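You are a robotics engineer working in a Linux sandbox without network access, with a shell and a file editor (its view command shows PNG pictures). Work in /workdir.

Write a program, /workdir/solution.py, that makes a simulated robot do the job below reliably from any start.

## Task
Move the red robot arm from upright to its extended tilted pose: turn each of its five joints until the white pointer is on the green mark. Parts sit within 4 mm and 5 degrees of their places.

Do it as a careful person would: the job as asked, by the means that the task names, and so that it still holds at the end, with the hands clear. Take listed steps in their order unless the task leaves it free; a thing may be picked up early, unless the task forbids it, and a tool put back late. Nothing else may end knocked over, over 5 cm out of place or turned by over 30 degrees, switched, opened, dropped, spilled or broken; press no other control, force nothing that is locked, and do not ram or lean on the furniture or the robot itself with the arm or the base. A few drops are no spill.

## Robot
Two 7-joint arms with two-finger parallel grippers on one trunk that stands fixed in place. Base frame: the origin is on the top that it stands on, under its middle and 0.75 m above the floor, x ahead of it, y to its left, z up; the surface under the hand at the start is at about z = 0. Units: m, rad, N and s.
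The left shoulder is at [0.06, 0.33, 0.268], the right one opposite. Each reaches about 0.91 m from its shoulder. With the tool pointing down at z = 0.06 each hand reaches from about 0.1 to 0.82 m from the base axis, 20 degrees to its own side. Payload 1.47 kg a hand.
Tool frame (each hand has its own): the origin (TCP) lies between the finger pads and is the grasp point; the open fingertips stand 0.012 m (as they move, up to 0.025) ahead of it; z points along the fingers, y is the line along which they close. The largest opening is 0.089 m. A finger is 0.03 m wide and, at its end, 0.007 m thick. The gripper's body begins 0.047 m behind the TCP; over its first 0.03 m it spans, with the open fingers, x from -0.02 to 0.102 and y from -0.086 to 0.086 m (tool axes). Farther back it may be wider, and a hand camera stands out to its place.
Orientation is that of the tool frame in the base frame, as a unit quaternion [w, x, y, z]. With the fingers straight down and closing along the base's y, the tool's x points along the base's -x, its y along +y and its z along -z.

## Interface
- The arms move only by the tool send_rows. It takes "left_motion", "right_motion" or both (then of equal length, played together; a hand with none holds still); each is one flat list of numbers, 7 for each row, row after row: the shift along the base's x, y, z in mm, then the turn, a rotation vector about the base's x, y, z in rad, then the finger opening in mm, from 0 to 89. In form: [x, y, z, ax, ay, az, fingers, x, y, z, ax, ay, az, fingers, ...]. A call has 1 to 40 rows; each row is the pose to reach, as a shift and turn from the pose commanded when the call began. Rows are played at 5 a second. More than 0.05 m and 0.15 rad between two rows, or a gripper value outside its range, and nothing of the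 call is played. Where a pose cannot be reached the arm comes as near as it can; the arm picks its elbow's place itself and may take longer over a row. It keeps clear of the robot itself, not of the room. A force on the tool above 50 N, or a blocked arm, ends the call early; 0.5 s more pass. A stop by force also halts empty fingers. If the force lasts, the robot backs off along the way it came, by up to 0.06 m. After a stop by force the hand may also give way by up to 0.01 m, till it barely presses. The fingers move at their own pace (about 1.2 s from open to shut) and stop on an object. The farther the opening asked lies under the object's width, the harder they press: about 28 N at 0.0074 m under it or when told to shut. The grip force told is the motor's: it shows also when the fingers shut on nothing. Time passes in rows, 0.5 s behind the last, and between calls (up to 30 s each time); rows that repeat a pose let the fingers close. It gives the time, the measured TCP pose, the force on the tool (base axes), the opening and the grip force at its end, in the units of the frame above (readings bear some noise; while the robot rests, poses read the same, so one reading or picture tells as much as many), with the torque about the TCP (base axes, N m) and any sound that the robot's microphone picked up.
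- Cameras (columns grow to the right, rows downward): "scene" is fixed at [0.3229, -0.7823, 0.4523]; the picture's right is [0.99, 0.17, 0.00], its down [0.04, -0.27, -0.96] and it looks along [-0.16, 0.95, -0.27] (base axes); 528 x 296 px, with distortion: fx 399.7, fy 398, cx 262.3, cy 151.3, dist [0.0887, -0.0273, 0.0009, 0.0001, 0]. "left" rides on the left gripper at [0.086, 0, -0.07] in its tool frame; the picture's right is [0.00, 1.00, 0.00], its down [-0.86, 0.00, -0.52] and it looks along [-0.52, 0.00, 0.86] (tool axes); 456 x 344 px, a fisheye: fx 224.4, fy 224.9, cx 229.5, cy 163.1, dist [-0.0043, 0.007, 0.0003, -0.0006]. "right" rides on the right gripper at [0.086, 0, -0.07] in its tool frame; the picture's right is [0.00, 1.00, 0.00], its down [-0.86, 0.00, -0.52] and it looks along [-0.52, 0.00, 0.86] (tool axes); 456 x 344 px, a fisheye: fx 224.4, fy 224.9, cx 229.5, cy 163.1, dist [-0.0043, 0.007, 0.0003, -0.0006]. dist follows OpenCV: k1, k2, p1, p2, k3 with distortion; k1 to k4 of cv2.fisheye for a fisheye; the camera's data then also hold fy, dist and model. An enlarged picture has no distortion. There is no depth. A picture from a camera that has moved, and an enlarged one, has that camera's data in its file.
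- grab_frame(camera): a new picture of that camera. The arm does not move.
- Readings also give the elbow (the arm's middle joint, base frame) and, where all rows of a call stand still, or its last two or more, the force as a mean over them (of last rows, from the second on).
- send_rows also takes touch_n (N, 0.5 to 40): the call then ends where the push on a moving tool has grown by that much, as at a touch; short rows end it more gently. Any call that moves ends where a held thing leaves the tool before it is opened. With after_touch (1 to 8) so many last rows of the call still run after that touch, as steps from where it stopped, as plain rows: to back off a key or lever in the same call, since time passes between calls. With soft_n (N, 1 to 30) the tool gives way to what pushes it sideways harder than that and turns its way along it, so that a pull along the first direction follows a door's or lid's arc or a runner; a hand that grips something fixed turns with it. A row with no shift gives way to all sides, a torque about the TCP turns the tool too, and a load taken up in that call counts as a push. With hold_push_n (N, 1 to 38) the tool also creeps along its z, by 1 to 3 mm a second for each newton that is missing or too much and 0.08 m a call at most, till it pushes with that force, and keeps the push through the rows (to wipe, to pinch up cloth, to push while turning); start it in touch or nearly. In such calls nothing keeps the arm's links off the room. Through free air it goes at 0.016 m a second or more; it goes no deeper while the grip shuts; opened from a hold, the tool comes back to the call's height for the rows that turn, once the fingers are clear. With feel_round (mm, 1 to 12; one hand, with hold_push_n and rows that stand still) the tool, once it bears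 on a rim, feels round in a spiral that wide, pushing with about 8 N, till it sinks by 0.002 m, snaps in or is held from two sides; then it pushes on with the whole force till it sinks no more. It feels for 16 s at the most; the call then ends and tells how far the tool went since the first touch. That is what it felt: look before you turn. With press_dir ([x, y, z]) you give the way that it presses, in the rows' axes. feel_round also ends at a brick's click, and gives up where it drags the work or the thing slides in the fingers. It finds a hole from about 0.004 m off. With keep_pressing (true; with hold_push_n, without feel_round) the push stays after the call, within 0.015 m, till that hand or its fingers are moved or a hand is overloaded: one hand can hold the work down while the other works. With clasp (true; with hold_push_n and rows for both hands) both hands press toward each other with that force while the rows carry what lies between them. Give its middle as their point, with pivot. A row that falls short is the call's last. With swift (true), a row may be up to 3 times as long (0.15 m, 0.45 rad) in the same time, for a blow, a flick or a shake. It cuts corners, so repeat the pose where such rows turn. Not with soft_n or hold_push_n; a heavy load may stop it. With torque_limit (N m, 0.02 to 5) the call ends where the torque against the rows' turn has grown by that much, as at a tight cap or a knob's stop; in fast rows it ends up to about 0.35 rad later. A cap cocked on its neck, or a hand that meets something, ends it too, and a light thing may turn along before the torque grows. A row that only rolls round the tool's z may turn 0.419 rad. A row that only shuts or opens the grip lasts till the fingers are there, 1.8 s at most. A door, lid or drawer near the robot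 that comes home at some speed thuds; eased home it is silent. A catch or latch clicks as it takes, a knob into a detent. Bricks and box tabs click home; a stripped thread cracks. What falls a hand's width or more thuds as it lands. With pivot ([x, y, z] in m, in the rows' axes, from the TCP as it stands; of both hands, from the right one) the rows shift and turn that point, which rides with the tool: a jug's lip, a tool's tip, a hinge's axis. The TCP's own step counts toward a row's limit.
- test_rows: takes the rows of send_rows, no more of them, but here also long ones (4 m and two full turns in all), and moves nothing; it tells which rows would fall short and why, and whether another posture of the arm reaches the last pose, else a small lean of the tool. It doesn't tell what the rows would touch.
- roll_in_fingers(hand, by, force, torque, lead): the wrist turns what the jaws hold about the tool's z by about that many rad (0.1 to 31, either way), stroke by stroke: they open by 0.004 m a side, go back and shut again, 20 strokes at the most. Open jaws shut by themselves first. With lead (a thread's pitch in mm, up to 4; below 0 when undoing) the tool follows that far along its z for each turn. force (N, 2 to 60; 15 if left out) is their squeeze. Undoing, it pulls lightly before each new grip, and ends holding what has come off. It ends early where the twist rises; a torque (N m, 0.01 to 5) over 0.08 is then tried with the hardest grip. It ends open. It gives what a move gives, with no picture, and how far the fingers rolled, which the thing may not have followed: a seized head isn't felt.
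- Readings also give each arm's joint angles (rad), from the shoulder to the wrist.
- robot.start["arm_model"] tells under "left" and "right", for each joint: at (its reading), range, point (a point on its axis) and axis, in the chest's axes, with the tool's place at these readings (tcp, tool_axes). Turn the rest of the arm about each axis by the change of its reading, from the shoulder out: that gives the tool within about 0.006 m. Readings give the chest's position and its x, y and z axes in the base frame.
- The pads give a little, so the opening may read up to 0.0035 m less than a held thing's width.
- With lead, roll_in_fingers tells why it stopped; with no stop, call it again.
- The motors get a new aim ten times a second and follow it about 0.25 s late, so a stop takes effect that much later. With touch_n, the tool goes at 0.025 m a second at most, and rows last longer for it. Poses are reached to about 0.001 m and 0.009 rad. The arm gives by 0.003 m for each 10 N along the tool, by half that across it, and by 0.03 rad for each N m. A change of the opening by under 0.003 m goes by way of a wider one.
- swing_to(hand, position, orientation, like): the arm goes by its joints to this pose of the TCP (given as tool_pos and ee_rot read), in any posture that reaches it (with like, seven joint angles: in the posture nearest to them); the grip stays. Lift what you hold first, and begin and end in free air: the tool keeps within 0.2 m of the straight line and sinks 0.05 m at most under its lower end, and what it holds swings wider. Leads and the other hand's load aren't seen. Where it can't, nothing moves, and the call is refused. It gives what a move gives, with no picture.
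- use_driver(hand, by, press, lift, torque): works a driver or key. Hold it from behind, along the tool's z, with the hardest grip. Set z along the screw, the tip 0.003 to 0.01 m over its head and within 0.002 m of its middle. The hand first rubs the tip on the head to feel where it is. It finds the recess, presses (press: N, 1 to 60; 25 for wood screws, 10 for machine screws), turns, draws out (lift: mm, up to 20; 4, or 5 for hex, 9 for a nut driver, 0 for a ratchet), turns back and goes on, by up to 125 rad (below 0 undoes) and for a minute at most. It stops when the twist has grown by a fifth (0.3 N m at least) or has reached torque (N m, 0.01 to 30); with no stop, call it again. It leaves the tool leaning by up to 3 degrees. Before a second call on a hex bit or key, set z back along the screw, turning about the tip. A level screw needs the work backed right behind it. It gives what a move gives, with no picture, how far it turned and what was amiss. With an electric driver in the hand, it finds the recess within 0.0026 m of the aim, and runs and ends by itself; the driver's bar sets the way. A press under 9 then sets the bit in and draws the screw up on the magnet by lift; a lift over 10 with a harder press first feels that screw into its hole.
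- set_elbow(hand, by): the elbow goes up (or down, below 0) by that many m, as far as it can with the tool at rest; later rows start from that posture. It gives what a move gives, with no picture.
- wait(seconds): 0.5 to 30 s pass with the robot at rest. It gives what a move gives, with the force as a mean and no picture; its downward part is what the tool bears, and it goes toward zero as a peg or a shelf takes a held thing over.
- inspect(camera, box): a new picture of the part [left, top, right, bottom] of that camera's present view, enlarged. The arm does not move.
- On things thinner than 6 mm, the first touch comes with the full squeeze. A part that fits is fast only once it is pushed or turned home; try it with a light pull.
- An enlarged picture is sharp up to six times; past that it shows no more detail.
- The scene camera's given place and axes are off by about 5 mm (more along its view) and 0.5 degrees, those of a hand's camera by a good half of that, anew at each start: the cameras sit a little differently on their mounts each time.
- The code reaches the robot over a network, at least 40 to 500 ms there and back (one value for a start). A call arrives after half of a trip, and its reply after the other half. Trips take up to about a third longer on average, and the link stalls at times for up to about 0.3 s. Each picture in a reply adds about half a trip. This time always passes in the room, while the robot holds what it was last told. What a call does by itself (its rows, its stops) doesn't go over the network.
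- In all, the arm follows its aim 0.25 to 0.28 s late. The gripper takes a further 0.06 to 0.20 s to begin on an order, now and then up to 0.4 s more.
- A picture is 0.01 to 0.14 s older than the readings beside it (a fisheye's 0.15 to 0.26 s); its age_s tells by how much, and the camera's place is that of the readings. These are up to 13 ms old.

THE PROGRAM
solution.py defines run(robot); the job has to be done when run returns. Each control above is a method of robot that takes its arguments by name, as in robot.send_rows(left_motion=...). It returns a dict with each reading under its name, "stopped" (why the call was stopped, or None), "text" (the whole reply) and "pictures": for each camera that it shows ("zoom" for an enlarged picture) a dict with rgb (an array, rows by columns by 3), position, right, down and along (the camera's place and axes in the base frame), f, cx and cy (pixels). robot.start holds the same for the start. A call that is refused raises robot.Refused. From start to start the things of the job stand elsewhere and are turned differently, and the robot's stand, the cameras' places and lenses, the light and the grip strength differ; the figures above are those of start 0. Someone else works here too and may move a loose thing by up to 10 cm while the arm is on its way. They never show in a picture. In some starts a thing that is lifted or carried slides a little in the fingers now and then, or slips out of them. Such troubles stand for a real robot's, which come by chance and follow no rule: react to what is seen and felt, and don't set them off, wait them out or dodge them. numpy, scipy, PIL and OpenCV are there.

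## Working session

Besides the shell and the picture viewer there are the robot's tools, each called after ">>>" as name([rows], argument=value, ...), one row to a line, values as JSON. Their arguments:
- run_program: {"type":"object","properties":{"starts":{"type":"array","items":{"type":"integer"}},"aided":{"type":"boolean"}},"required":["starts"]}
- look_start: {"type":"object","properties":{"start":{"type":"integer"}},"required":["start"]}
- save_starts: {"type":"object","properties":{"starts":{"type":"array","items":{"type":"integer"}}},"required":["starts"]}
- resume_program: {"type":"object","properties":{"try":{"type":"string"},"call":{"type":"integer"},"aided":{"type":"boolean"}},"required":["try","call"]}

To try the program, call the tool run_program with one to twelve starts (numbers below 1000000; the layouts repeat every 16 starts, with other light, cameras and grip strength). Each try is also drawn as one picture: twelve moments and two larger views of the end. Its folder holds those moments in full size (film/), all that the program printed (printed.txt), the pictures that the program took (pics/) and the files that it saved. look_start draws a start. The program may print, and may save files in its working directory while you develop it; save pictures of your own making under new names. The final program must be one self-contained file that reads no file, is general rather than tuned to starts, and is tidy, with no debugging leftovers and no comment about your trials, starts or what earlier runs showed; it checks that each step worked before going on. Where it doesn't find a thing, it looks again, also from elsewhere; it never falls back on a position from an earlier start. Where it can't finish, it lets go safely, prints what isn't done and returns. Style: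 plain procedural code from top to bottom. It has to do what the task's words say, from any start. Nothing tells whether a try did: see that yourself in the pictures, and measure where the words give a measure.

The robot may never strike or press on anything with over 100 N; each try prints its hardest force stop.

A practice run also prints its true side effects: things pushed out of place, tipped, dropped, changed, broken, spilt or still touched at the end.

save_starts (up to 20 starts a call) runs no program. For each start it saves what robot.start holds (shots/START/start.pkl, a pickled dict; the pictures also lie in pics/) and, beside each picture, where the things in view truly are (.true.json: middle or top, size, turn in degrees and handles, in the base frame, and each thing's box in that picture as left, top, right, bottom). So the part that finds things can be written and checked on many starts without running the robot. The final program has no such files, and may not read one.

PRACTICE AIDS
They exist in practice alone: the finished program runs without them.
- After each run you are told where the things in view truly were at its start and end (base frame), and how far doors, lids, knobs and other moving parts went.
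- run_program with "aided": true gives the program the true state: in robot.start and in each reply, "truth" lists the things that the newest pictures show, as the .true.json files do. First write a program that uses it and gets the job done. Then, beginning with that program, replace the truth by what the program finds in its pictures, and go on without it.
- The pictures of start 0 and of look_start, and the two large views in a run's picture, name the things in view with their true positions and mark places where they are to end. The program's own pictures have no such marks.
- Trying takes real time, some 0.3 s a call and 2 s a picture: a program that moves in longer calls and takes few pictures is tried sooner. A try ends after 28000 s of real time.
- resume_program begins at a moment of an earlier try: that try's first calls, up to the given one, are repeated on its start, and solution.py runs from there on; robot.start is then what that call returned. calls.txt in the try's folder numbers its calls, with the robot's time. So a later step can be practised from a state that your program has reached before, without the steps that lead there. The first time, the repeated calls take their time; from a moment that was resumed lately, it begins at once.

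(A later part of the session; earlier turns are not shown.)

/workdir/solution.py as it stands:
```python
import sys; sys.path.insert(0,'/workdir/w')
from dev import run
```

```bash
cd /workdir && sed -n 330,800p w/main.py
```

```text
    """Which postures hold the tool well away from the arm's own column."""
    points, _, tool = chain(arm, postures)
    return np.linalg.norm(tool[:, :2, 3] - points[:, 1, :2], axis=1) > .17


def red_clearance(job, x):
    """The room between the red arm and what stands fixed, our own columns included."""
    links, spots, radii = (np.array(column) for column in zip(*RED_BALLS))
    centres = placed(link_frames(x), links, spots)
    rooms = [distance_to_mast(centres)] + [distance_to_balls(centres, *parked_balls(job, hand)) for hand in HANDS]
    return (np.min(rooms, axis=0) - radii).min()


def goal_room(job, x):
    return red_clearance(job, changed(x, JOINTS, job['marks']))


def other_hand(hand):
    return HANDS[1 - HANDS.index(hand)]


# ---------------------------------------------------------------- seeing

def camera_frame(view, x):
    pose, slot = np.eye(4), CAMERAS[view['camera']]
    pose[:3] = np.c_[view['right'], view['down'], view['along'], view['position']]
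    return pose @ frame(x[slot + 3:slot + 6], x[slot:slot + 3])


def pixels(lens, camera, points):
    x, y, z = np.moveaxis((points - camera[:3, 3]) @ camera[:3, :3], -1, 0)
    k = lens.get('dist')
    if lens.get('model') == 'fisheye':
        r = np.hypot(x, y) + 1e-9
        t = np.arctan2(r, z)
        scale = t * (1 + k[0] * t ** 2 + k[1] * t ** 4 + k[2] * t ** 6 + k[3] * t ** 8) / r
    else:
        scale = 1 / np.maximum(z, 1e-3)
        if k is not None:
            r2 = np.minimum((x * x + y * y) * scale ** 2, 1.5)
            scale = scale * (1 + k[0] * r2 + k[1] * r2 ** 2)
    return np.stack([lens['cx'] + lens['f'] * x * scale, lens['cy'] + lens.get('fy', lens['f']) * y * scale], -1)


def sample(image, uv):
    uv = uv.astype(np.float32)
    return cv2.remap(image, uv[..., 0], uv[..., 1], cv2.INTER_LINEAR, borderMode=cv2.BORDER_REPLICATE)


def redness(rgb):
    r, g, b = np.moveaxis(rgb, -1, 0)
    return np.clip(((r - np.maximum(g, b) - .5 * abs(g - b)) / (r + 12) - .22) / .16, 0, 1)


def greenness(rgb):
    r, g, b = np.moveaxis(rgb, -1, 0)
    return np.clip(((g - np.maximum(r, b)) / (g + 15) - .1) / .2, 0, 1)


def likeness(rgb, colour):
    red = redness(rgb)
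    plain = np.clip((.55 - np.ptp(rgb, axis=-1) / (rgb.max(-1) + 20)) / .15, 0, 1) * (1 - red)
    return np.select([colour[:, None] == NONE, colour[:, None] == RED], [1 - red, red], plain)


def in_sight(view, x, points, slack=.0012):
    """Which points lie in the picture, hidden neither by the red arm nor by our own arms."""
    camera = camera_frame(view, x)
    eye, uv = camera[:3, 3], pixels(view, camera, points)
    seen = (uv > 4).all(1) & (uv < np.array(view['rgb'].shape[1::-1]) - 5).all(1)
    rays = points[seen] - eye
    centres, radii = view['balls']
    centres, lengths = centres - eye, np.linalg.norm(rays, axis=1)
    apart = np.linalg.norm(centres, axis=1)
    along = np.clip(rays @ centres.T / lengths[:, None], 0, lengths[:, None])
    blocked = (apart ** 2 - along ** 2 < radii ** 2) & (along < lengths[:, None])
    blocked &= (apart > radii + .005) | (view['camera'] == 'scene')
    seen[seen] = ~blocked.any(1) & (cast(link_frames(x), eye, points[seen])[0] > 1 - slack / lengths)
    return seen


def edge_points(frames, eye, step):
    """Points on the outlines of the parts as seen from the eye: place, direction and link."""
    spots, ways, links = [], [], []
    for part in PARTS:
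        pose = frames[part['link']]
        front = part['normals'] @ ((eye - pose[:3, 3]) @ pose[:3, :3]) > part['offsets']
        walls = front[:-2]
        pitch = step / 2 if part['colour'] == WHITE else step
        starts = np.r_[0, np.cumsum(part['lengths'])]
        along = np.arange(pitch / 2, starts[-1], pitch)
        side = np.searchsorted(starts, along) - 1
        rim = part['outline'][side] + part['sides'][side] * (along - starts[side])[:, None]
        lines = [(rim[walls[side] != cap] + level * part['axis'], part['sides'][side][walls[side] != cap])
                 for level, cap in zip(part['ends'], front[-2:])]
        levels = np.arange(part['ends'][1] + pitch / 2, part['ends'][0] - pitch / 4, pitch)[:, None] * part['axis']
        lines += [(corner + levels, np.tile(part['axis'], (len(levels), 1)))
                  for corner in part['outline'][walls != np.roll(walls, 1)]]
        for spot, way in lines:
            spots.append(spot)
            ways.append(way)
            links.append(np.full(len(spot), part['link']))
    return np.concatenate(spots), np.concatenate(ways), np.concatenate(links)


def match_edges(view, x, reach):
    """Search across each of the model's edges for a step between the colours expected there."""
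    frames, camera = link_frames(x), camera_frame(view, x)
    eye = camera[:3, 3]
    spots, ways, links = edge_points(frames, eye, .003 if reach < .005 else .005)
    keep = in_sight(view, x, placed(frames, links, spots))
    spots, ways, links = spots[keep], ways[keep], links[keep]
    points, ahead = placed(frames, links, spots), placed(frames, links, spots + ways * 1e-4)
    size = np.linalg.norm(points - eye, axis=1) / view['f']
    across = np.cross(ahead - points, points - eye)
    across *= (size / np.linalg.norm(across, axis=1))[:, None]
    far_a, a, b, far_b = (cast(frames, eye, points + k * across)[1] for k in (-2.5, -.3, .3, 2.5))
    keep = (a != b) & (((a == far_a) & (b == far_b)) | (a == WHITE) | (b == WHITE))
    sure = (a == RED) | (b == RED)
    keep &= sure | (reach < .007)
    if keep.sum() < 5:
        return None
    spots, links, points, ahead, across, size, a, b, sure = (
        v[keep] for v in (spots, links, points, ahead, across, size, a, b, sure))
    uv = pixels(view, camera, points)
    tangent = pixels(view, camera, ahead) - uv
    normal = np.c_[tangent[:, 1], -tangent[:, 0]] / np.linalg.norm(tangent, axis=1)[:, None]
    normal *= np.sign((normal * (pixels(view, camera, points + across) - uv)).sum(1))[:, None]

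    span = int(2 * np.clip(reach / np.median(size), 2.5, 60))
    steps = np.arange(-span - 5, span + 6) / 2
    line = sample(view['image'], uv[:, None] + steps[:, None] * normal[:, None])
    jump = np.linalg.norm(line[:, 6:-2] - line[:, 2:-6], axis=2)
    before, after, middle = line[:, 1:-9], line[:, 9:-1], jump[:, 1:-1]
    shade = np.array([0, 0, -1, 0, 0, 1])
    brighter = (shade[b] - shade[a]) * ((a > RED) & (b > RED))
    score = likeness(before, a) * likeness(after, b) * ((after - before).sum(2) * brighter[:, None] >= 0)
    score *= (middle >= jump[:, :-2]) & (middle >= jump[:, 2:]) & (middle > 8)
    score *= np.sqrt(np.minimum(middle / 40, 1)) * (1 - 2 * (steps[5:-5] / span) ** 2)
    best = score.argmax(1)
    left, top, right = (jump[np.arange(len(best)), best + k] for k in range(3))
    offset = steps[5:-5][best] + .25 * (left - right) / np.minimum(left - 2 * top + right, -1e-6)
    found = score.max(1) > .25
    return dict(view=view, spots=spots, links=links, normal=normal, size=size, found=found, sure=sure,
                goal=(uv * normal).sum(1) + offset * found, noise=np.hypot(.5, .0003 / size))


def misses(edges, x):
    points = placed(link_frames(x), edges['links'], edges['spots'])
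    return (pixels(edges['view'], camera_frame(edges['view'], x), points) * edges['normal']).sum(1) - edges['goal']


def fit(views, prior, spread, reaches):
    """One update of the estimate from the pictures; also the share of each link's edges that agree with it."""
    x, trust = prior.copy(), np.linalg.inv(spread)
    for reach in reaches:
        matches = [edges for edges in (match_edges(view, x, reach) for view in views) if edges]
        for edges in matches:
            slot, now = CAMERAS[edges['view']['camera']], misses(edges, x)
            edges['slope'] = np.zeros((len(now), SIZE))
            for k in [*range(11), *range(slot, slot + 6)]:
                edges['slope'][:, k] = (misses(edges, changed(x, k, x[k] + 1e-5)) - now) / 1e-5
        for _ in range(4):
            info, pull = trust.copy(), trust @ (prior - x)
            for edges in matches:
                miss, scale = misses(edges, x), np.maximum(edges['noise'], reach / 3 / edges['size'])
                weight = edges['found'] * (1 + edges['sure']) / 2 / (4 * edges['noise']) ** 2
                weight /= (1 + (miss / scale) ** 2) ** 2
                info += edges['slope'].T @ (edges['slope'] * weight[:, None])
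                pull -= edges['slope'].T @ (miss * weight)
            x = x + np.linalg.solve(info, pull)
    agree, total = np.zeros(6), np.zeros(6)
    for edges in matches:
        close = abs(misses(edges, x)) < np.maximum(2 * edges['noise'], .0012 / edges['size'])
        np.add.at(agree, edges['links'], edges['found'] & close)
        np.add.at(total, edges['links'], 1)
    return dict(x=x, spread=np.linalg.inv(info), agree=agree, total=total)


def plausible(result):
    agree, total = result['agree'], result['total']
    return agree.sum() > max(150, .55 * total.sum()) and (agree[UPPER:] + 10 > .33 * total[UPPER:]).all()


def red_cover(views, points):
    """For each set of points inside red parts, how red the pictures are there."""
    score = 0
    for view in views:
        red = cv2.GaussianBlur(redness(view['image']), (0, 0), view['f'] / 150)
        uv = pixels(view, camera_frame(view, np.zeros(SIZE)), points)
        uv = np.clip(uv + 1.5, 0, np.array(red.shape[::-1]) + 1).astype(int)
        score = score + np.pad(red, 1)[uv[..., 1], uv[..., 0]]
    return np.sqrt(score + .3).mean(-1)


def red_probes(x, last=WRIST):
    probes = [(TURRET, (0, 0, .08)), (TURRET, (0, -.024, .1))] + [(WRIST, (u, 0, 0)) for u in (0, .02, .038)]
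    probes += [(UPPER, (u, 0, z)) for u in (-.014, .014) for z in (0, .04, .08, .12)]
    probes += [(FORE, (u, .023, z)) for u in (.02, .05, .08, .11) for z in (-.011, .011)]
    links, spots = (np.array(column) for column in zip(*probes))
    return placed(link_frames(x), links[links <= last], spots[links <= last])


def base_guesses(views, x):
    """The likeliest places and turns of the base anywhere between our arms, for the joint angles in x."""
    probes = red_probes(changed(x, slice(0, 6), (0, 0, .012, 0, 0, 0)))
    places = np.array(list(itertools.product(np.arange(.06, .5, .012), np.arange(-.33, .34, .012), [0])))
    yaws = np.radians(np.arange(0, 360, 7.5))
    scores = np.array([red_cover(views, places[:, None] + probes @ rot((0, 0, yaw)).T) for yaw in yaws])
    for _ in range(4):
        turn, place = np.unravel_index(scores.argmax(), scores.shape)
        yield changed(x, slice(0, 6), (*places[place, :2], .012, 0, 0, yaws[turn]))
        scores[np.ix_(np.cos(yaws - yaws[turn]) > .95, np.linalg.norm(places - places[place], axis=1) < .03)] = 0


def joint_guesses(views, x):
    """The likeliest joint angles for the base in x, found link by link."""
    beam = [x]
    for joint, width in enumerate((40, 120, 15, 2)):
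        tried = [changed(guess, 6 + joint, angle) for guess in beam for angle in SCALES[joint][::6]]
        scores = red_cover(views, np.array([red_probes(guess, joint + 1) for guess in tried]))
        beam = [tried[k] for k in np.argsort(-scores)[:width]]
    for guess, roll in itertools.product(beam, (0, -.45, .45)):
        yield changed(guess, 10, guess[10] + roll)


def take(job, camera, centre=None, radius=None):
    """A whole picture, or an enlarged one of the ball round a point; None if that is out of view."""
    robot, lens = job['robot'], job['robot'].start['pictures'][camera]
    if centre is None:
        picture = robot.grab_frame(camera=camera)['pictures'][camera]
    else:
        pose = job['mounts'][camera] if camera == 'scene' else tool_pose(job, camera) @ job['mounts'][camera]
        size = np.array(lens['rgb'].shape[1::-1])
        half = np.clip(lens['f'] * radius / np.linalg.norm(centre - pose[:3, 3]), 25, 95)
        middle = pixels(lens, pose, centre)
        corners = np.clip([middle - half, middle + half], 0, size).astype(int)
        if (corners[1] - corners[0]).min() < half:
            return None
        picture = robot.inspect(camera=camera, box=corners.ravel().tolist())['pictures']['zoom']
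    balls = [arm_balls(job['arms'][hand], posture(job, hand)[None], job['now'][hand + '_opening']) for hand in HANDS]
    return dict(picture, camera=camera, image=cv2.GaussianBlur(picture['rgb'].astype(np.float32), (0, 0), .6),
                balls=(np.concatenate([b[0][0] for b in balls]), np.concatenate([b[1] for b in balls]) + .004))


def close_ups(job, camera):
    frames = link_frames(job['x'])
    lower, upper = placed(frames, [BASE, FORE], np.array([(0, 0, .085), (.095, .01, 0)]))
    if camera == 'scene':
        return [take(job, camera, lower, .095), take(job, camera, upper, .09)]
    return [take(job, camera, lower, .115), take(job, camera, upper, .135)]


def loosen(job, base, joints):
    """Allow for a move of the base (m) and of the joints (rad), and for slack in the cameras."""
    cameras = [.0001] * 6 + ([.0007] * 3 + [.0012] * 3) * 2
    doubt = np.r_[base, base, base / 2, [base * 5] * 3, np.broadcast_to(joints, 5), cameras]
    job['spread'] = job['spread'] + np.diag(doubt ** 2)


def look(job, hand, focus=None):
    """Update the estimate from this hand's camera and the scene camera; search afresh if it no longer fits."""
    rest(job)
    views = close_ups(job, hand) if focus is None else [take(job, hand), take(job, hand, focus, .08)]
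    views = [view for view in views + close_ups(job, 'scene') if view]
    loosen(job, .0007, .003)
    result = fit(views, job['x'], job['spread'], (.008, .004, .0025, .0015))
    if plausible(result):
        job.update(x=result['x'], spread=result['spread'])
        read_dials(job, views)
        return True
    return refind(job, views + [take(job, camera) for camera in CAMERAS])


def refind(job, views):
    """Fit from many first guesses: the last estimate, a turn cut short, the base elsewhere, the joints otherwise."""
    loosen(job, .012, .03)
    x, whole = job['x'], [view for view in views if 'model' in view]
    guesses = [x] if job['found'] else []
    if job['turned']:
        joint, before = job['turned']
        guesses += [changed(x, 6 + joint, before + (x[6 + joint] - before) * share) for share in (.8, .6, .4, .2, 0)]
    best = None
    for guess in itertools.chain(guesses, base_guesses(whole, x), joint_guesses(whole, x) if job['found'] else []):
        result = fit(views, guess, job['spread'], (.025, .016, .01, .006, .004, .0025, .0015))
        if plausible(result) and (best is None or result['agree'].sum() > best['agree'].sum()):
            best = result
            if best['agree'].sum() > .7 * best['total'].sum() and (best['agree'] + 5 > .55 * best['total']).all():
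                break
    if best:
        job.update(x=best['x'], spread=best['spread'], found=True, turned=None)
    return best is not None


def read_dials(job, views):
    """Add up how green each degree of each dial looks, and put each mark where that speaks most for it."""
    x = job['x']
    for joint, scale in enumerate(SCALES):
        points = dial_points(x, joint, scale)
        job['dials'][joint] /= np.maximum(1, job['dials'][joint][1] / MEMORY)
        green, weight = job['dials'][joint]
        for view in views:
            camera = camera_frame(view, x)
            uv = pixels(view, camera, points)
            along, across = np.gradient(uv, axis=0), np.gradient(uv, axis=1)
            area = abs(along[..., 0] * across[..., 1] - along[..., 1] * across[..., 0])
            sharp = np.minimum(area / (np.linalg.norm(across, axis=2) + 1e-9), 1.5) ** 2 * np.minimum(area, 1)
            sharp *= minimum_filter1d(in_sight(view, x, points.reshape(-1, 3), .0003).reshape(sharp.shape), 5, axis=0)
            green += (sharp * greenness(sample(view['image'], uv))).sum(1)
            weight += sharp.sum(1)
        half = MARK_HALVES[joint]
        window = np.exp(-(np.arange(-2 * half, 2 * half + 1) / (1.1 * half)) ** 6)
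        score = np.convolve((green - .35 * weight) / (weight + .25), window, 'same')
        best = (score - 1.2 * abs(scale - x[6 + joint])).argmax()
        near = abs(scale - scale[best]) < .1
        seen = np.pad(weight, 2 * half)[best + half - 2:best + 3 * half + 3] > .5
        job['marks'][joint] = scale[near & (score > score[near].max() - .1)].mean()
        job['glimpsed'][joint] = (green / (weight + .3))[near].sum() > 1.5
        job['read'][joint] = score[best] > .5 * half and seen[:4].all() and seen[-4:].all()


# ---------------------------------------------------------------- moving

def posture(job, hand):
    return np.array(job['now'][hand + '_joint angles'])


def tool_pose(job, hand):
    w, x, y, z = job['now'][hand + '_ee_rot']
    return frame(Rotation.from_quat([x, y, z, w]).as_rotvec(), job['now'][hand + '_tool_pos'])


def in_steps(start, poses):
    """Poses a row apart on straight lines from the start through the given ones."""
    steps = []
    for last, pose in zip([start, *poses], poses):
        shift, turn = difference(last, pose)
        count = int(max(np.linalg.norm(shift) / .025, np.linalg.norm(turn) / .1)) + 1
        steps += [moved_to(frame(turn * t) @ last, last[:3, 3] + shift * t) for t in np.arange(1, count + 1) / count]
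    return np.array(steps)


def rows_for(start, steps, opening):
    shifts, turns = difference(start, steps)
    return np.c_[shifts * 1000, turns, np.full(len(steps), opening * 1000)].ravel().tolist()


def off_aim(job, hand, distance):
    shift, turn = difference(job['aim'][hand], tool_pose(job, hand))
    return np.linalg.norm(shift) > distance or np.linalg.norm(turn) > 9 * distance


def move(job, hand, poses, opening, **guard):
    """Go through the poses in straight lines; False if the move was stopped or fell short."""
    steps, job['fingers'][hand] = in_steps(job['aim'][hand], poses), opening
    for part in np.array_split(steps, len(steps) // 28 + 1):
        rows = rows_for(job['aim'][hand], part, opening)
        now = job['now'] = job['robot'].send_rows(**{hand + '_motion': rows}, **guard)
        job['aim'][hand] = part[-1]
        if now['stopped'] or off_aim(job, hand, .012):
            only_held_back = not now['stopped'] and np.linalg.norm(now[hand + '_ft_force']) > 6
            if not only_held_back:
                job['aim'][hand] = tool_pose(job, hand)
            return False
    return True


def rest(job):
    """Let the arms settle in free air, where their readings tell what they are aiming at."""
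    job['now'] = job['robot'].wait(seconds=.5)
    for hand in HANDS:
        if off_aim(job, hand, .003):
            job['aim'][hand] = tool_pose(job, hand)


def set_fingers(job, hand, opening):
    move(job, hand, [job['aim'][hand]], opening)


def set_elbow(job, hand, like):
    """Bring the elbow to the height that it has in another posture for the same tool pose, if there is room."""
    arm, now = job['arms'][hand], posture(job, hand)
    between, reached = solve(arm, job['aim'][hand][None], np.linspace(now, like, 9), 6)
    heights = chain(arm, between)[0][:, 3, 2]
    room = clearance(job, hand, between, job['now'][hand + '_opening'], job['x'])
    last = -1 if heights.argmax() in (0, 8) else heights.argmax()
    if abs(heights[last] - heights[0]) > .006 and reached.all() and room.min() > min(room[0], 0) - .002:
        job['now'] = job['robot'].set_elbow(hand=hand, by=float(heights[last] - heights[0]))


def postures_above(job, hand, end):
    """Postures that hold the tool back from where it is in this one, and over the red arm."""
    arm = job['arms'][hand]
    tool = chain(arm, end[None])[2][0]
    peaks = np.array([(0, 0, .03), (0, 0, .03), (.056, 0, 0)])
    top = placed(link_frames(job['x']), [FORE, WRIST, CLAW], peaks)[:, 2].max()
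    poses = [backed(tool, .05)]
    for pose in (tool, straightened(tool)):
        for height, ahead in ((.08, 1), (.09, .27), (.15, .25), (.09, .2)):
            poses.append(moved_to(pose, (min(tool[0, 3], ahead), tool[1, 3], max(tool[2, 3] + .02, top + height))))
    return solve(arm, np.array(poses), np.tile(end, (len(poses), 1)), 15)[0]


def clear_routes(job, hand, target, care):
    """Lists of postures that lead to the target through free air, found by growing a tree from either end.

    Away from its ends a route must leave more and more room; care, from 1 down to 0, tells how much.
    """
    arm, opening, dice = job['arms'][hand], job['now'][hand + '_opening'], job['dice']
    ends = np.array([posture(job, hand), target])
    at_ends = np.minimum(gaps(job, hand, ends, opening, job['x']), .012)

    def apart(a, b):
        return abs((a - b) * [1, 1, 1, 1, .7, .7, .3]).max(-1)

    def clear_part(a, b):
        way = np.linspace(a, b, int(apart(a, b) / .04) + 3)
        wanted = (at_ends[:, None] + care * apart(way, ends[:, None])[..., None] * [.08, .08, .03]).min(0)
        wanted = np.minimum(wanted, care * np.array([.04, .04, .02]) - [0, 0, .008]) - .004
        return way[:np.r_[(gaps(job, hand, way, opening, job['x']) > wanted).all(1), False].argmin()]

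    def clear(a, b):
        return (clear_part(a, b)[-1:] == b).sum() == len(b)

    def shortened(route):
        if len(route) == 1:
            return []
        k = next((k for k in range(len(route) - 1, 1, -1) if clear(route[0], route[k])), 1)
        return [route[k]] + shortened(route[k:])

    if clear(*ends):
        yield [target]
    trees, aims = [[[end]] for end in ends], [list(postures_above(job, hand, end)) for end in ends]
    for side in (0, 1) * 90:
        near = trees[side][dice.integers(len(trees[side]))][-1]
        aim = near + (ends[1 - side] - near) * dice.uniform(0, .6) + dice.normal(0, dice.uniform(.1, .4), 7)
        aim = aims[side].pop(0) if aims[side] else np.clip(aim, *arm['limits'].T)
        branch = min(trees[side], key=lambda branch: apart(branch[-1], aim) + .15 * len(branch))
        way = clear_part(branch[-1], aim)[2:]
        if len(way) and roomy(arm, way[-1:]):
            trees[side].append(branch + [way[-1]])
            for other in sorted(trees[1 - side], key=lambda other: apart(other[-1], way[-1]) + .15 * len(other))[:2]:
                if clear(way[-1], other[-1]):
                    yield shortened((branch + [way[-1]] + other[::-1])[::1 - 2 * side])


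def travel(job, hand, target):
    """Lead the tool along a route to the target. The elbow goes its own way on it, so that is checked too."""
    arm = job['arms'][hand]
    for care in (1, .8, .6, .6, .3, 0):
        start, opening = posture(job, hand), job['now'][hand + '_opening']
        for route in itertools.islice(clear_routes(job, hand, target, care), 5):
            way = np.concatenate([np.linspace(a, b, int(abs(b - a).max() / .07) + 2)[1:]
                                  for a, b in zip([start, *route], route)])
            poses = chain(arm, way)[2]
            passed = glide(arm, start, poses)
            if len(passed) < len(way) or abs(passed[-1] - target).max() > 1.4:
                continue
            planned, room = (gaps(job, hand, postures, opening, job['x']) for postures in (way, passed))
            if (room > np.minimum(planned, care * np.array([.04, .02, .005])) - .004).all():
                job['parked'].pop(hand, None)
                if move(job, hand, poses, job['fingers'][hand]):
                    set_elbow(job, hand, target)
                    return True
                break
    return False


def settle(job, hand, roll):
    """From at or near the parking place, swing to the parking posture with the hand rolled so."""
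    like = changed(PARK, 6, roll)
```

```bash
cd /workdir && sed -n 800,1291p w/main.py
```

```text
    like = changed(PARK, 6, roll)
    if abs(posture(job, hand) - like).max() > .3:
        pose = chain(job['arms'][hand], like[None])[2][0]
        x, y, z, w = Rotation.from_matrix(pose[:3, :3]).as_quat().tolist()
        job['now'] = job['robot'].swing_to(hand=hand, position=pose[:3, 3].tolist(), orientation=[w, x, y, z],
                                           like=like.tolist())
        job['aim'][hand] = tool_pose(job, hand) if job['now']['stopped'] else pose
        if job['now']['stopped']:
            raise GiveUp(f'the {hand} arm was stopped at its parking place')
        set_elbow(job, hand, like)
    job['parked'][hand] = posture(job, hand)


def park(job, hand, roll=PARK[6]):
    """Take an arm out of the way; if no route is clear, first feel a way up and toward its own shoulder."""
    for _ in range(4):
        if hand in job['parked'] or travel(job, hand, changed(PARK, 6, posture(job, hand)[6])):
            return settle(job, hand, roll)
        place = job['aim'][hand][:3, 3]
        higher = (min(place[0], max(place[0] - .04, .26)), place[1], min(place[2] + .07, .45))
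        move(job, hand, [moved_to(straightened(job['aim'][hand]), higher)], job['fingers'][hand], touch_n=6)
    raise GiveUp(f'the {hand} arm found no clear way back')


def bring(job, option, opening):
    """Park the idle arm and bring the other to the start of the option's path; True if that is clear from there."""
    hand = job['hand'] = option['hand']
    park(job, other_hand(hand))

    def set_if_free(least):
        room = clearance(job, hand, posture(job, hand)[None], opening, job['x'])
        if job['fingers'][hand] != opening and room > least:
            set_fingers(job, hand, opening)

    set_if_free(.008)
    if hand in job['parked'] or not travel(job, hand, option['posture']):
        park(job, hand, option['posture'][6])
        set_if_free(.008)
        if not travel(job, hand, option['posture']):
            return False
    set_if_free(0)
    passed = glide(job['arms'][hand], posture(job, hand), option['path'])
    return len(passed) == len(option['path']) and all(
        clearance(job, hand, now[None], opening, x) > -.003 for now, x in zip(passed, option['states']))


# ---------------------------------------------------------------- planning

def rank_paths(job, paths, states, opening, costs):
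    """Try tool paths (one pose for each state of the red arm) with both arms; the clear ones, best first."""
    seeds = np.array([(*shoulder, 2, 0, 1.5, roll)
                      for shoulder in ((.9, -.4, -.3), (1.6, -.9, -.8), (.2, -.3, .7)) for roll in (-2, 0, 2)])
    options = []
    for hand in HANDS:
        arm = job['arms'][hand]
        which = np.repeat(np.arange(len(paths)), len(seeds))
        first, reached = solve(arm, paths[which, 0], np.tile(seeds, (len(paths), 1)), 22)
        reached &= roomy(arm, first)
        distinct = np.unique(np.c_[which, np.round(first / .5)][reached], axis=0, return_index=True)[1]
        which, first = which[reached][distinct], first[reached][distinct]
        now, gap, spare = first, np.full(len(which), np.inf), np.full(len(which), np.inf)
        for step, x in enumerate(states):
            if not len(which):
                break
            now, reached = solve(arm, paths[which, step], now, 4)
            gap = np.minimum(gap, clearance(job, hand, now, opening, x))
            spare = np.minimum(spare, np.minimum(now - arm['limits'][:, 0], arm['limits'][:, 1] - now).min(1))
            keep = reached & (gap > 0) & (spare > .03)
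            which, first, now, gap, spare = (v[keep] for v in (which, first, now, gap, spare))
        for k, start, room, slack in zip(which, first, gap, spare):
            cost = costs[k] - 25 * min(room, .025) - 1.5 * min(slack, .4) + .06 * abs(start - posture(job, hand)).max()
            cost += .15 * abs(start[[0, 2, 4]] - seeds[0, [0, 2, 4]]).sum() + .15 * (hand != job['hand'])
            options.append(dict(cost=cost, hand=hand, index=k, posture=start, path=paths[k], states=states, room=room))
    return sorted(options, key=lambda option: option['cost'])


def grip_pose(centre, closing, approach, back, flip):
    closing = np.array(closing) * flip
    pose = np.eye(4)
    pose[:3] = np.c_[np.cross(closing, approach), closing, approach, np.array(centre) - back * approach]
    return pose


def grips_for(joint):
    """Families of grips (link, width, extra cost, tool poses in the link's frame) by which a joint can be turned."""
    def leaning(axis, degrees, approach=(0, 0, -1)):
        return rot(np.radians(degrees) * np.array(axis)) @ approach

    forearm = [grip_pose((.063, .0234, 0), (0, 1, 0), leaning((0, 1, 0), lean), .008, flip)
               for lean in (-30, -20, -10, 0, 10, 20, 30) for flip in (1, -1)]
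    upper = [grip_pose((0, side, .13), (1, 0, 0), leaning((1, 0, 0), lean), .008, flip)
             for side, lean in ((-.009, 0), (-.015, 0), (-.013, 15), (-.015, 30), (-.016, 45)) for flip in (1, -1)]
    claw = {}
    for width, closing, rear in ((.044, (0, 1, 0), .008), (.021, (0, 0, 1), .0135)):
        claw[width] = []
        for face, lean, flip in itertools.product((1, -1), (-45, -30, -15, 0, 15, 30, 45), (1, -1)):
            c, s = np.cos(np.radians(lean)), np.sin(np.radians(lean))
            approach = c * face * np.cross(closing, (1, 0, 0)) - [s, 0, 0]
            over_disc = lean < 0 and width < .034
            centre = (rear + ((.015 - .0135 * s) / c if over_disc else .015 * c + max(.016 * s, 0)), 0, 0)
            claw[width].append(grip_pose(centre, closing, approach, .008, flip))
    if joint in (0, 2):
        return [(FORE, .018, 0, forearm)]
    if joint == 1:
        return [(UPPER, .0425, 0, upper), (FORE, .018, 2, forearm)]
    return [(CLAW, width, 0, poses) for width, poses in claw.items()]


def sweep(x, joint, goal, step):
    count = int(abs(goal - x[6 + joint]) / step) + 2
    return [changed(x, 6 + joint, angle) for angle in np.linspace(x[6 + joint], goal, count)]


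def plan_turn(job, x, joint, goal):
    """The ways to turn one joint to an angle, best first."""
    states = sweep(x, joint, goal, np.radians(9))
    tightest = min(red_clearance(job, state) for state in sweep(x, joint, goal, np.radians(3)))
    if tightest < min(job['gap'], red_clearance(job, x) - .002):
        return []
    options = []
    for link, width, extra, grips in grips_for(joint):
        held = np.array([link_frames(state)[link] @ np.array(grips) for state in states])
        paths = np.swapaxes(np.array([*(backed(held[0], HOVER * t) for t in (1, .6, .3)), *held,
                                      *(backed(held[-1], HOVER * t) for t in (.3, .6, 1))]), 0, 1)
        lean = np.arccos(np.clip(-paths[..., 2, 2].min(1), -1, 1))
        usable = np.flatnonzero(lean < np.radians(75))
        if len(usable):
            squareness = np.array([abs(grips[k][0, 2]) if link != UPPER else abs(grips[k][1, 2]) for k in usable])
            for option in rank_paths(job, paths[usable], [x] * 3 + states + states[-1:] * 3, width + .026,
                                     extra + lean[usable] ** 2 + .4 * squareness):
                options.append(dict(option, link=link, width=width, grip=grips[usable[option['index']]]))
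    return sorted(options, key=lambda option: option['cost'])


def next_goal(job, x, joint, aside=0):
    """A long turn is made in equal stages, with a new grip for each."""
    error = job['marks'][joint] + aside - x[6 + joint]
    longest = 40 if not job['glimpsed'][joint] else 55 if joint == 4 else 70
    return x[6 + joint] + error / max(1, np.ceil(abs(error) / np.radians(longest)))


def plan_order(job, x, joints, dead):
    """An order of turns, each of them possible, that puts these joints on their marks; None if there is none."""
    if not joints:
        return []
    for joint in joints:
        goal = next_goal(job, x, joint)
        after = changed(x, 6 + joint, goal)
        key = tuple(np.round(after[JOINTS], 2))
        if key not in dead and plan_turn(job, x, joint, goal):
            rest = plan_order(job, after, [k for k in joints if abs(job['marks'][k] - after[6 + k]) > 1e-6], dead)
            if rest is not None:
                return [joint] + rest
            dead.add(key)
    return None


def plan_steps(job, aim):
    """The turns (joint, angle beside its mark) that finish the job; one joint may have to go out of the way first."""
    x = job['x']
    for limit, job['gap'] in ((aim, .008), (ACCEPT, .008), (aim, 0), (ACCEPT, 0)):
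        order = plan_order(job, x, joints_off(job, limit), set())
        if order is not None:
            return [(joint, 0) for joint in order]
    for joint, aside in ((0, .5), (0, -.5), (1, .45), (2, -.6)):
        goal = next_goal(job, x, joint, aside)
        if plan_turn(job, x, joint, goal):
            rest = [k for k in joints_off(job, aim) if k != joint] + [joint]
            order = plan_order(job, changed(x, 6 + joint, goal), rest, set())
            if order is not None:
                return [(joint, aside)] + [(k, 0) for k in order]
    raise GiveUp('there is no room to turn the remaining joints')


def pushed(x, push, distance):
    """Where the base goes when its drum is pushed: it slides, and turns about its middle."""
    lever = np.cross(push['spot'], push['way'])[2] / .08
    slide = distance / (1 + lever ** 2)
    x = changed(x, slice(0, 3), x[:3] + rot((0, 0, x[5])) @ push['way'] * slide)
    return changed(x, 5, x[5] + slide * lever / .08)


def push_pose(x, push, gap, height=0):
    """The shut fingers, leaning, with their leading corner so far from the push's spot on the drum."""
    way = rot((0, 0, x[5])) @ push['way']
    tool = grip_pose(np.zeros(3), np.cross(way, (0, 0, -1)), np.array((0, 0, -1)), 0, 1)
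    tool = tool @ frame((0, 0, push['twist'])) @ frame((0, -push['lean'], 0)) @ frame((0, 0, push['flip']))
    corners = carry(tool, np.array([(u, v, .027) for u in (-.015, .015) for v in (-.007, .007)]))
    inward = -rot((0, 0, x[5])) @ push['spot']
    leading = corners[(corners @ inward).argmax()]
    tool[:3, 3] = carry(link_frames(x)[BASE], push['spot'][None])[0] - leading - gap * way
    tool[2, 3] += height + leading[2] - corners[:, 2].min()
    return tool


def plan_push(job):
    """Small pushes that give the finished pose more room, best first; none toward us, over the edge of its support."""
    x, home, pushes = job['x'], job.setdefault('home', job['x']), []
    for angle, slant in itertools.product(np.radians(np.arange(0, 360, 15)), (0, -.4, .4)):
        push = dict(spot=rot((0, 0, angle + slant)) @ (-.055, 0, .021), way=rot((0, 0, angle))[:, 0])
        tried = []
        for distance in np.arange(.008, .04, .005):
            after = pushed(x, push, distance)
            near_home = np.linalg.norm(after[:2] - home[:2]) < .038 and np.cos(after[5] - home[5]) > np.cos(.33)
            if (near_home and after[0] - x[0] > -.2 * distance
                    and red_clearance(job, after) > min(.006, red_clearance(job, x))):
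                tried.append((min(goal_room(job, after), ROOM + .01) - .3 * distance, distance))
        if tried and max(tried)[0] > goal_room(job, x):
            pushes.append(dict(push, merit=max(tried)[0], distance=min(max(tried)[1], .028)))
    for push in sorted(pushes, key=lambda push: -push['merit'])[:20]:
        after = pushed(x, push, push['distance'])
        ways = [dict(push, twist=twist, lean=lean, flip=flip)
                for twist in (0, -.4, .4, -.8, .8) for lean in (.45, .7) for flip in (0, np.pi)]
        paths = [[push_pose(x, way, .01, height) for height in (.1, .05, 0)] + [push_pose(after, way, .01)]
                 for way in ways]
        costs = [(abs(way['twist']) + way['lean']) / 2 for way in ways]
        for option in rank_paths(job, np.array(paths), [x, x, x, after], 0, costs)[:1]:
            yield dict(option, **ways[option['index']])


def plan_view(job, wanted, earlier):
    """Camera poses on the dials' side that show the wanted dials well and differ from the earlier ones."""
    x, frames = job['x'], link_frames(job['x'])
    centre = placed(frames, [TURRET, FORE], np.array([(0, 0, .11), (.07, 0, 0)])).mean(0)
    spots = []
    for joint in wanted:
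        unseen = job['dials'][joint][1] < .5
        if job['glimpsed'][joint]:
            near = abs(SCALES[joint] - job['marks'][joint]) < np.radians(MARK_HALVES[joint] + 3)
            unseen = unseen & near if (unseen & near).any() else near
        spots.append(dial_points(x, joint, SCALES[joint][unseen | ~unseen.any()][::2]).reshape(-1, 3))
    poses, costs = [], []
    for around, above in itertools.product((-50, -25, 0, 20, 40, 60), (25, 40, 55, 70)):
        a, b = np.radians(around), np.radians(above)
        out = frames[TURRET, :3, :3] @ [-np.sin(a) * np.cos(b), np.cos(a) * np.cos(b), np.sin(b)]
        side = np.cross(out, [0, 0, 1]) / np.cos(b)
        side /= np.linalg.norm(side)
        shown = sum((cast(frames, centre + .3 * out, points)[0] > .999).mean() for points in spots)
        cost = .5 * abs(a) + 1.2 * abs(b - .6) - 3 * shown + sum(10 * max(0, out @ old - .8) for old in earlier)
        for distance, nod, roll in itertools.product((.27, .33), (.15, -.1), (0, -.6, .6)):
            camera = np.eye(4)
            camera[:3] = np.c_[side, np.cross(-out, side), -out, centre + distance * out]
            poses.append(camera @ frame((0, 0, roll)) @ frame((-nod, 0, 0)))
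            costs.append(cost + .3 * abs(roll) + 4 * abs(distance - .29) + .2 * (nod < 0))
    tools = np.array(poses) @ np.linalg.inv(job['mounts']['left'])
    for batch in np.array_split(np.argsort(costs), 5):
        options = rank_paths(job, tools[batch, None], [x], .089, np.array(costs)[batch])
        distinct = {option['index']: option for option in options[::-1] if option['room'] > .012}
        for option in sorted(distinct.values(), key=lambda option: option['cost'])[:4]:
            yield dict(option, out=-poses[batch[option['index']]][:3, 2])


# ---------------------------------------------------------------- the job

def begin(robot):
    """What is known of our arms, of the red arm and of its dials, all in one dict."""
    job = dict(robot=robot, now=robot.start, arms={hand: arm_model(robot.start, hand) for hand in HANDS},
               mounts={}, hand=None, parked={}, fingers={}, holding=None,
               x=changed(np.r_[.3, np.zeros(SIZE - 1)], JOINTS, UPRIGHT), found=False, turned=None,
               dials=[np.zeros((2, len(scale))) for scale in SCALES], marks=UPRIGHT.copy(),
               glimpsed=np.zeros(5, bool), read=np.zeros(5, bool),
               give=GIVE.copy(), dice=np.random.default_rng(0), misses=0, gap=.008)
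    job['aim'] = {hand: tool_pose(job, hand) for hand in HANDS}
    for camera in CAMERAS:
        pose = camera_frame(dict(robot.start['pictures'][camera], camera=camera), job['x'])
        job['mounts'][camera] = pose if camera == 'scene' else np.linalg.inv(job['aim'][camera]) @ pose
    scene, hand = [.005, .005, .009, .009, .009, .009], [.003, .003, .006, .005, .005, .005]
    job['spread'] = np.diag(np.r_[[.002] * 6, .03, [.01] * 4, scene, hand, hand] ** 2)
    return job


def draw_back_hands(job):
    """Take the hands out between the red arm below and the lamp above, then up to their parking places."""
    for hand in sorted(HANDS, key=lambda hand: -abs(job['aim'][hand][1, 3])):
        (x, y, _), now = job['aim'][hand][:3, 3], posture(job, hand)
        aside = .3 if hand == 'left' else -.3
        unwound = chain(job['arms'][hand], changed(now, 6, np.clip(now[6], -2.2, 2.2))[None])[2][0]
        poses = [moved_to(unwound, place) for place in ((x, y, .345), (.26, aside, .345), (.26, aside, .45))]
        if not (move(job, hand, poses, .089) or move(job, hand, poses[1:], .089, touch_n=6)):
            raise GiveUp(f'the {hand} hand could not be drawn back')
        settle(job, hand, PARK[6])


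def let_go(job):
    """Open the fingers and draw them back off the red arm."""
    if job['holding']:
        hand, opening = job['holding']
        set_fingers(job, hand, opening)
        goal = backed(job['aim'][hand], HOVER)
        if not (move(job, hand, [goal], opening, touch_n=12) or move(job, hand, [goal], opening + .012, touch_n=20)):
            raise GiveUp(f'the {hand} hand is caught on the red arm')
        job['holding'] = None


def stand_back(job):
    let_go(job)
    for hand in HANDS:
        park(job, hand)


def find_red_arm(job):
    """Look from the parking places, and if need be from further in, one hand at a time."""
    stand_back(job)
    rest(job)
    if refind(job, [take(job, camera) for camera in CAMERAS]):
        return
    for inward, hand in itertools.product((.15, .28), HANDS):
        parked = job['aim'][hand]
        reached = move(job, hand, [changed(parked, (1, 3), parked[1, 3] - np.sign(parked[1, 3]) * inward)], .089)
        rest(job)
        found = refind(job, [take(job, camera) for camera in CAMERAS])
        if not (move(job, hand, [parked], .089) and reached):
            raise GiveUp(f'the {hand} hand was stopped on its way')
        if found:
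            return
    raise GiveUp('the red arm was not found')


def errors(job):
    return job['marks'] - job['x'][JOINTS]


def joints_off(job, limit):
    return [joint for joint in (4, 0, 3, 1, 2) if abs(errors(job)[joint]) > limit]


def survey(job, known, least):
    """Look at the dials from at least so many places, and on until each mark is 'glimpsed' or fully 'read'."""
    earlier, good = [], 0
    for _ in range(least + 4):
        wanted = np.flatnonzero(~job[known] | (np.sqrt(np.diag(job['spread'])[JOINTS]) > np.radians(1.3)))
        if good >= least and not len(wanted):
            break
        for option in plan_view(job, wanted, earlier):
            if bring(job, option, .089):
                earlier.append(option['out'])
                if look(job, option['hand']):
                    good += 1
                else:
                    find_red_arm(job)
                break
    if least and not good:
        raise GiveUp('there was no clear view of the dials')


def push_base(job, push):
    """Slide the base a little with the shut fingers, take them back the way they came and look."""
    hand = push['hand']
    if not (bring(job, push, 0) and look(job, hand, job['x'][:3])):
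        return find_red_arm(job)
    x, above, beside = job['x'], push_pose(job['x'], push, .01, .1), push_pose(job['x'], push, .01)
    if np.linalg.norm(above[:3, 3] - push['path'][0, :3, 3]) > .012 or job['now'][hand + '_opening'] > .005:
        return
    way_back = [above]
    if move(job, hand, [above, beside], 0, touch_n=6):
        move(job, hand, [push_pose(x, push, -push['distance'] - .004)], 0, touch_n=30)
        gone = np.linalg.norm(tool_pose(job, hand)[:3, 3] - beside[:3, 3])
        job['x'], way_back = pushed(x, push, max(gone - .012, 0)), [beside, above]
    if not (move(job, hand, way_back, 0) or move(job, hand, [above], 0, touch_n=12)):
        raise GiveUp(f'the {hand} hand is caught beside the base')
    loosen(job, .008, .01)
    if not look(job, hand, job['x'][:3]):
        find_red_arm(job)


def make_room(job):
    """Where the finished pose would touch our own mast or columns, shift the base by as little as clears them.

    The base's rim is easier to reach with the turret on its mark, so that turn is returned if it should come first.
    """
    x, failures = job['x'], 0
    if goal_room(job, x) < ROOM and 0 in joints_off(job, ACCEPT) and plan_turn(job, x, 0, next_goal(job, x, 0)):
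        return [(0, 0)]
    for _ in range(5):
        before = goal_room(job, job['x'])
        option = next(itertools.islice(plan_push(job), failures, None), None) if before < ROOM else None
        if option is None:
            break
        push_base(job, option)
        failures += goal_room(job, job['x']) < before + .002
    return []


def turn_joint(job, joint, aside):
    """Grip the link behind a joint, turn it toward its mark, let go and look; True if it went as planned."""
    options = plan_turn(job, job['x'], joint, next_goal(job, job['x'], joint, aside))
    distinct = {(option['hand'], option['link'], option['width'], option['index']): option for option in options[::-1]}
    skipped = job['dice'].integers(job['misses'] + 1)
    for option in sorted(distinct.values(), key=lambda option: option['cost'])[skipped:skipped + 6]:
        hand, opening = option['hand'], option['width'] + .026
        if not bring(job, option, opening):
            continue
        planned = backed(option['path'][0], -HOVER)[:3, 3]
        if not look(job, hand, planned):
            find_red_arm(job)
            return False
        x = job['x']
        start, goal = x[6 + joint], next_goal(job, x, joint, aside)
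        way = np.sign(goal - start)
        beyond = goal + way * min(job['give'][joint], abs(goal - start) / 2)
        held = [link_frames(state)[option['link']] @ option['grip'] for state in sweep(x, joint, beyond, np.radians(4))]
        if np.linalg.norm(held[0][:3, 3] - planned) > .012:
            return False
        steps = in_steps(job['aim'][hand], [held[0], *held[1::2], held[-1], backed(held[-1], HOVER)])
        rows = rows_for(job['aim'][hand], steps, opening)
        if 'every row is in reach' not in job['robot'].test_rows(**{hand + '_motion': rows})['text']:
            continue

        if not move(job, hand, [backed(held[0], HOVER * .9)], opening):
            return False
        if abs(job['now'][hand + '_opening'] - opening) > .003:
            set_fingers(job, hand, opening)
        job['holding'] = hand, opening
        gripped = move(job, hand, [held[0]], opening, touch_n=8)
        if gripped:
            set_fingers(job, hand, 0)
            gripped = abs(job['now'][hand + '_opening'] - option['width']) < .006
        finished = gripped and move(job, hand, held[1:], 0, touch_n=20)
        if gripped:
            turned = np.linalg.norm(difference(held[0], tool_pose(job, hand))[1])
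            job.update(x=changed(x, 6 + joint, goal if finished else start + way * turned), turned=(joint, start))
        let_go(job)

        loosen(job, .003, np.radians(1 + 3 * np.eye(5)[joint]))
        if not look(job, hand, backed(job['aim'][hand], -HOVER)[:3, 3]):
            find_red_arm(job)
        job['turned'] = None
        short = way * (goal - job['x'][6 + joint])
        if finished and abs(short) < np.radians(6):
            job['give'][joint] = np.clip(job['give'][joint] + .5 * short, 0, np.radians(5))
        return finished and abs(short) < np.radians(6)
    return False


def set_pose(job):
    """Turn the joints one by one until a fresh look at the dials shows all pointers on their marks."""
    survey(job, 'glimpsed', 2)
    steps, checked = [], False
    for turns in range(26):
        aim = AIM if turns < 16 else ACCEPT
        steps = [(joint, aside) for joint, aside in steps if joint in joints_off(job, aim)]
        if not steps and joints_off(job, aim):
            steps = make_room(job) or plan_steps(job, aim)
        if steps:
            joint, aside = steps.pop(0)
            done = turn_joint(job, joint, aside)
            job['misses'], checked = 0 if done else job['misses'] + 1, False
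            if done and not job['read'][joint]:
                survey(job, 'read', 0)
            unfinished = joint in joints_off(job, aim) and (joint, 0) not in steps
            if not done or unfinished:
                steps = []
        elif not checked:
            survey(job, 'read', 1)
            checked = True
        else:
            return


def still_on_marks(job):
    loosen(job, .003, .02)
    return look(job, job['hand']) and not joints_off(job, ACCEPT)


def report(job):
    for name, error, glimpsed in zip(JOINT_NAMES, abs(errors(job)), job['glimpsed']):
        if not glimpsed:
            print(f'Not done: the green mark of the {name} was not found.')
        elif error > ACCEPT:
            print(f'Not done: the {name} is {np.degrees(error):.0f} degrees off its mark.')
        else:
            print(f'The {name} is on its mark, {np.degrees(error):.1f} degrees from the middle.')


def run(robot):
    job = begin(robot)
    for _ in range(3):
        try:
            if not job['found']:
                draw_back_hands(job)
            find_red_arm(job)
            set_pose(job)
            stand_back(job)
            if still_on_marks(job):
                break
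        except (GiveUp, robot.Refused) as reason:
            print('Interrupted:', reason)
    try:
        stand_back(job)
    except (GiveUp, robot.Refused) as reason:
        print('Not done: the hands are not clear, as', reason)
    report(job)
```

```bash
cd /workdir && cp w/main.py w/main_v7.py && cp w/main.py solution.py && python -m pyflakes solution.py 2>&1 | head; grep -n "truth\|open(" solution.py; python -c "import solution; print('ok')"
```

```text
python3.13: No module named pyflakes
ok
```

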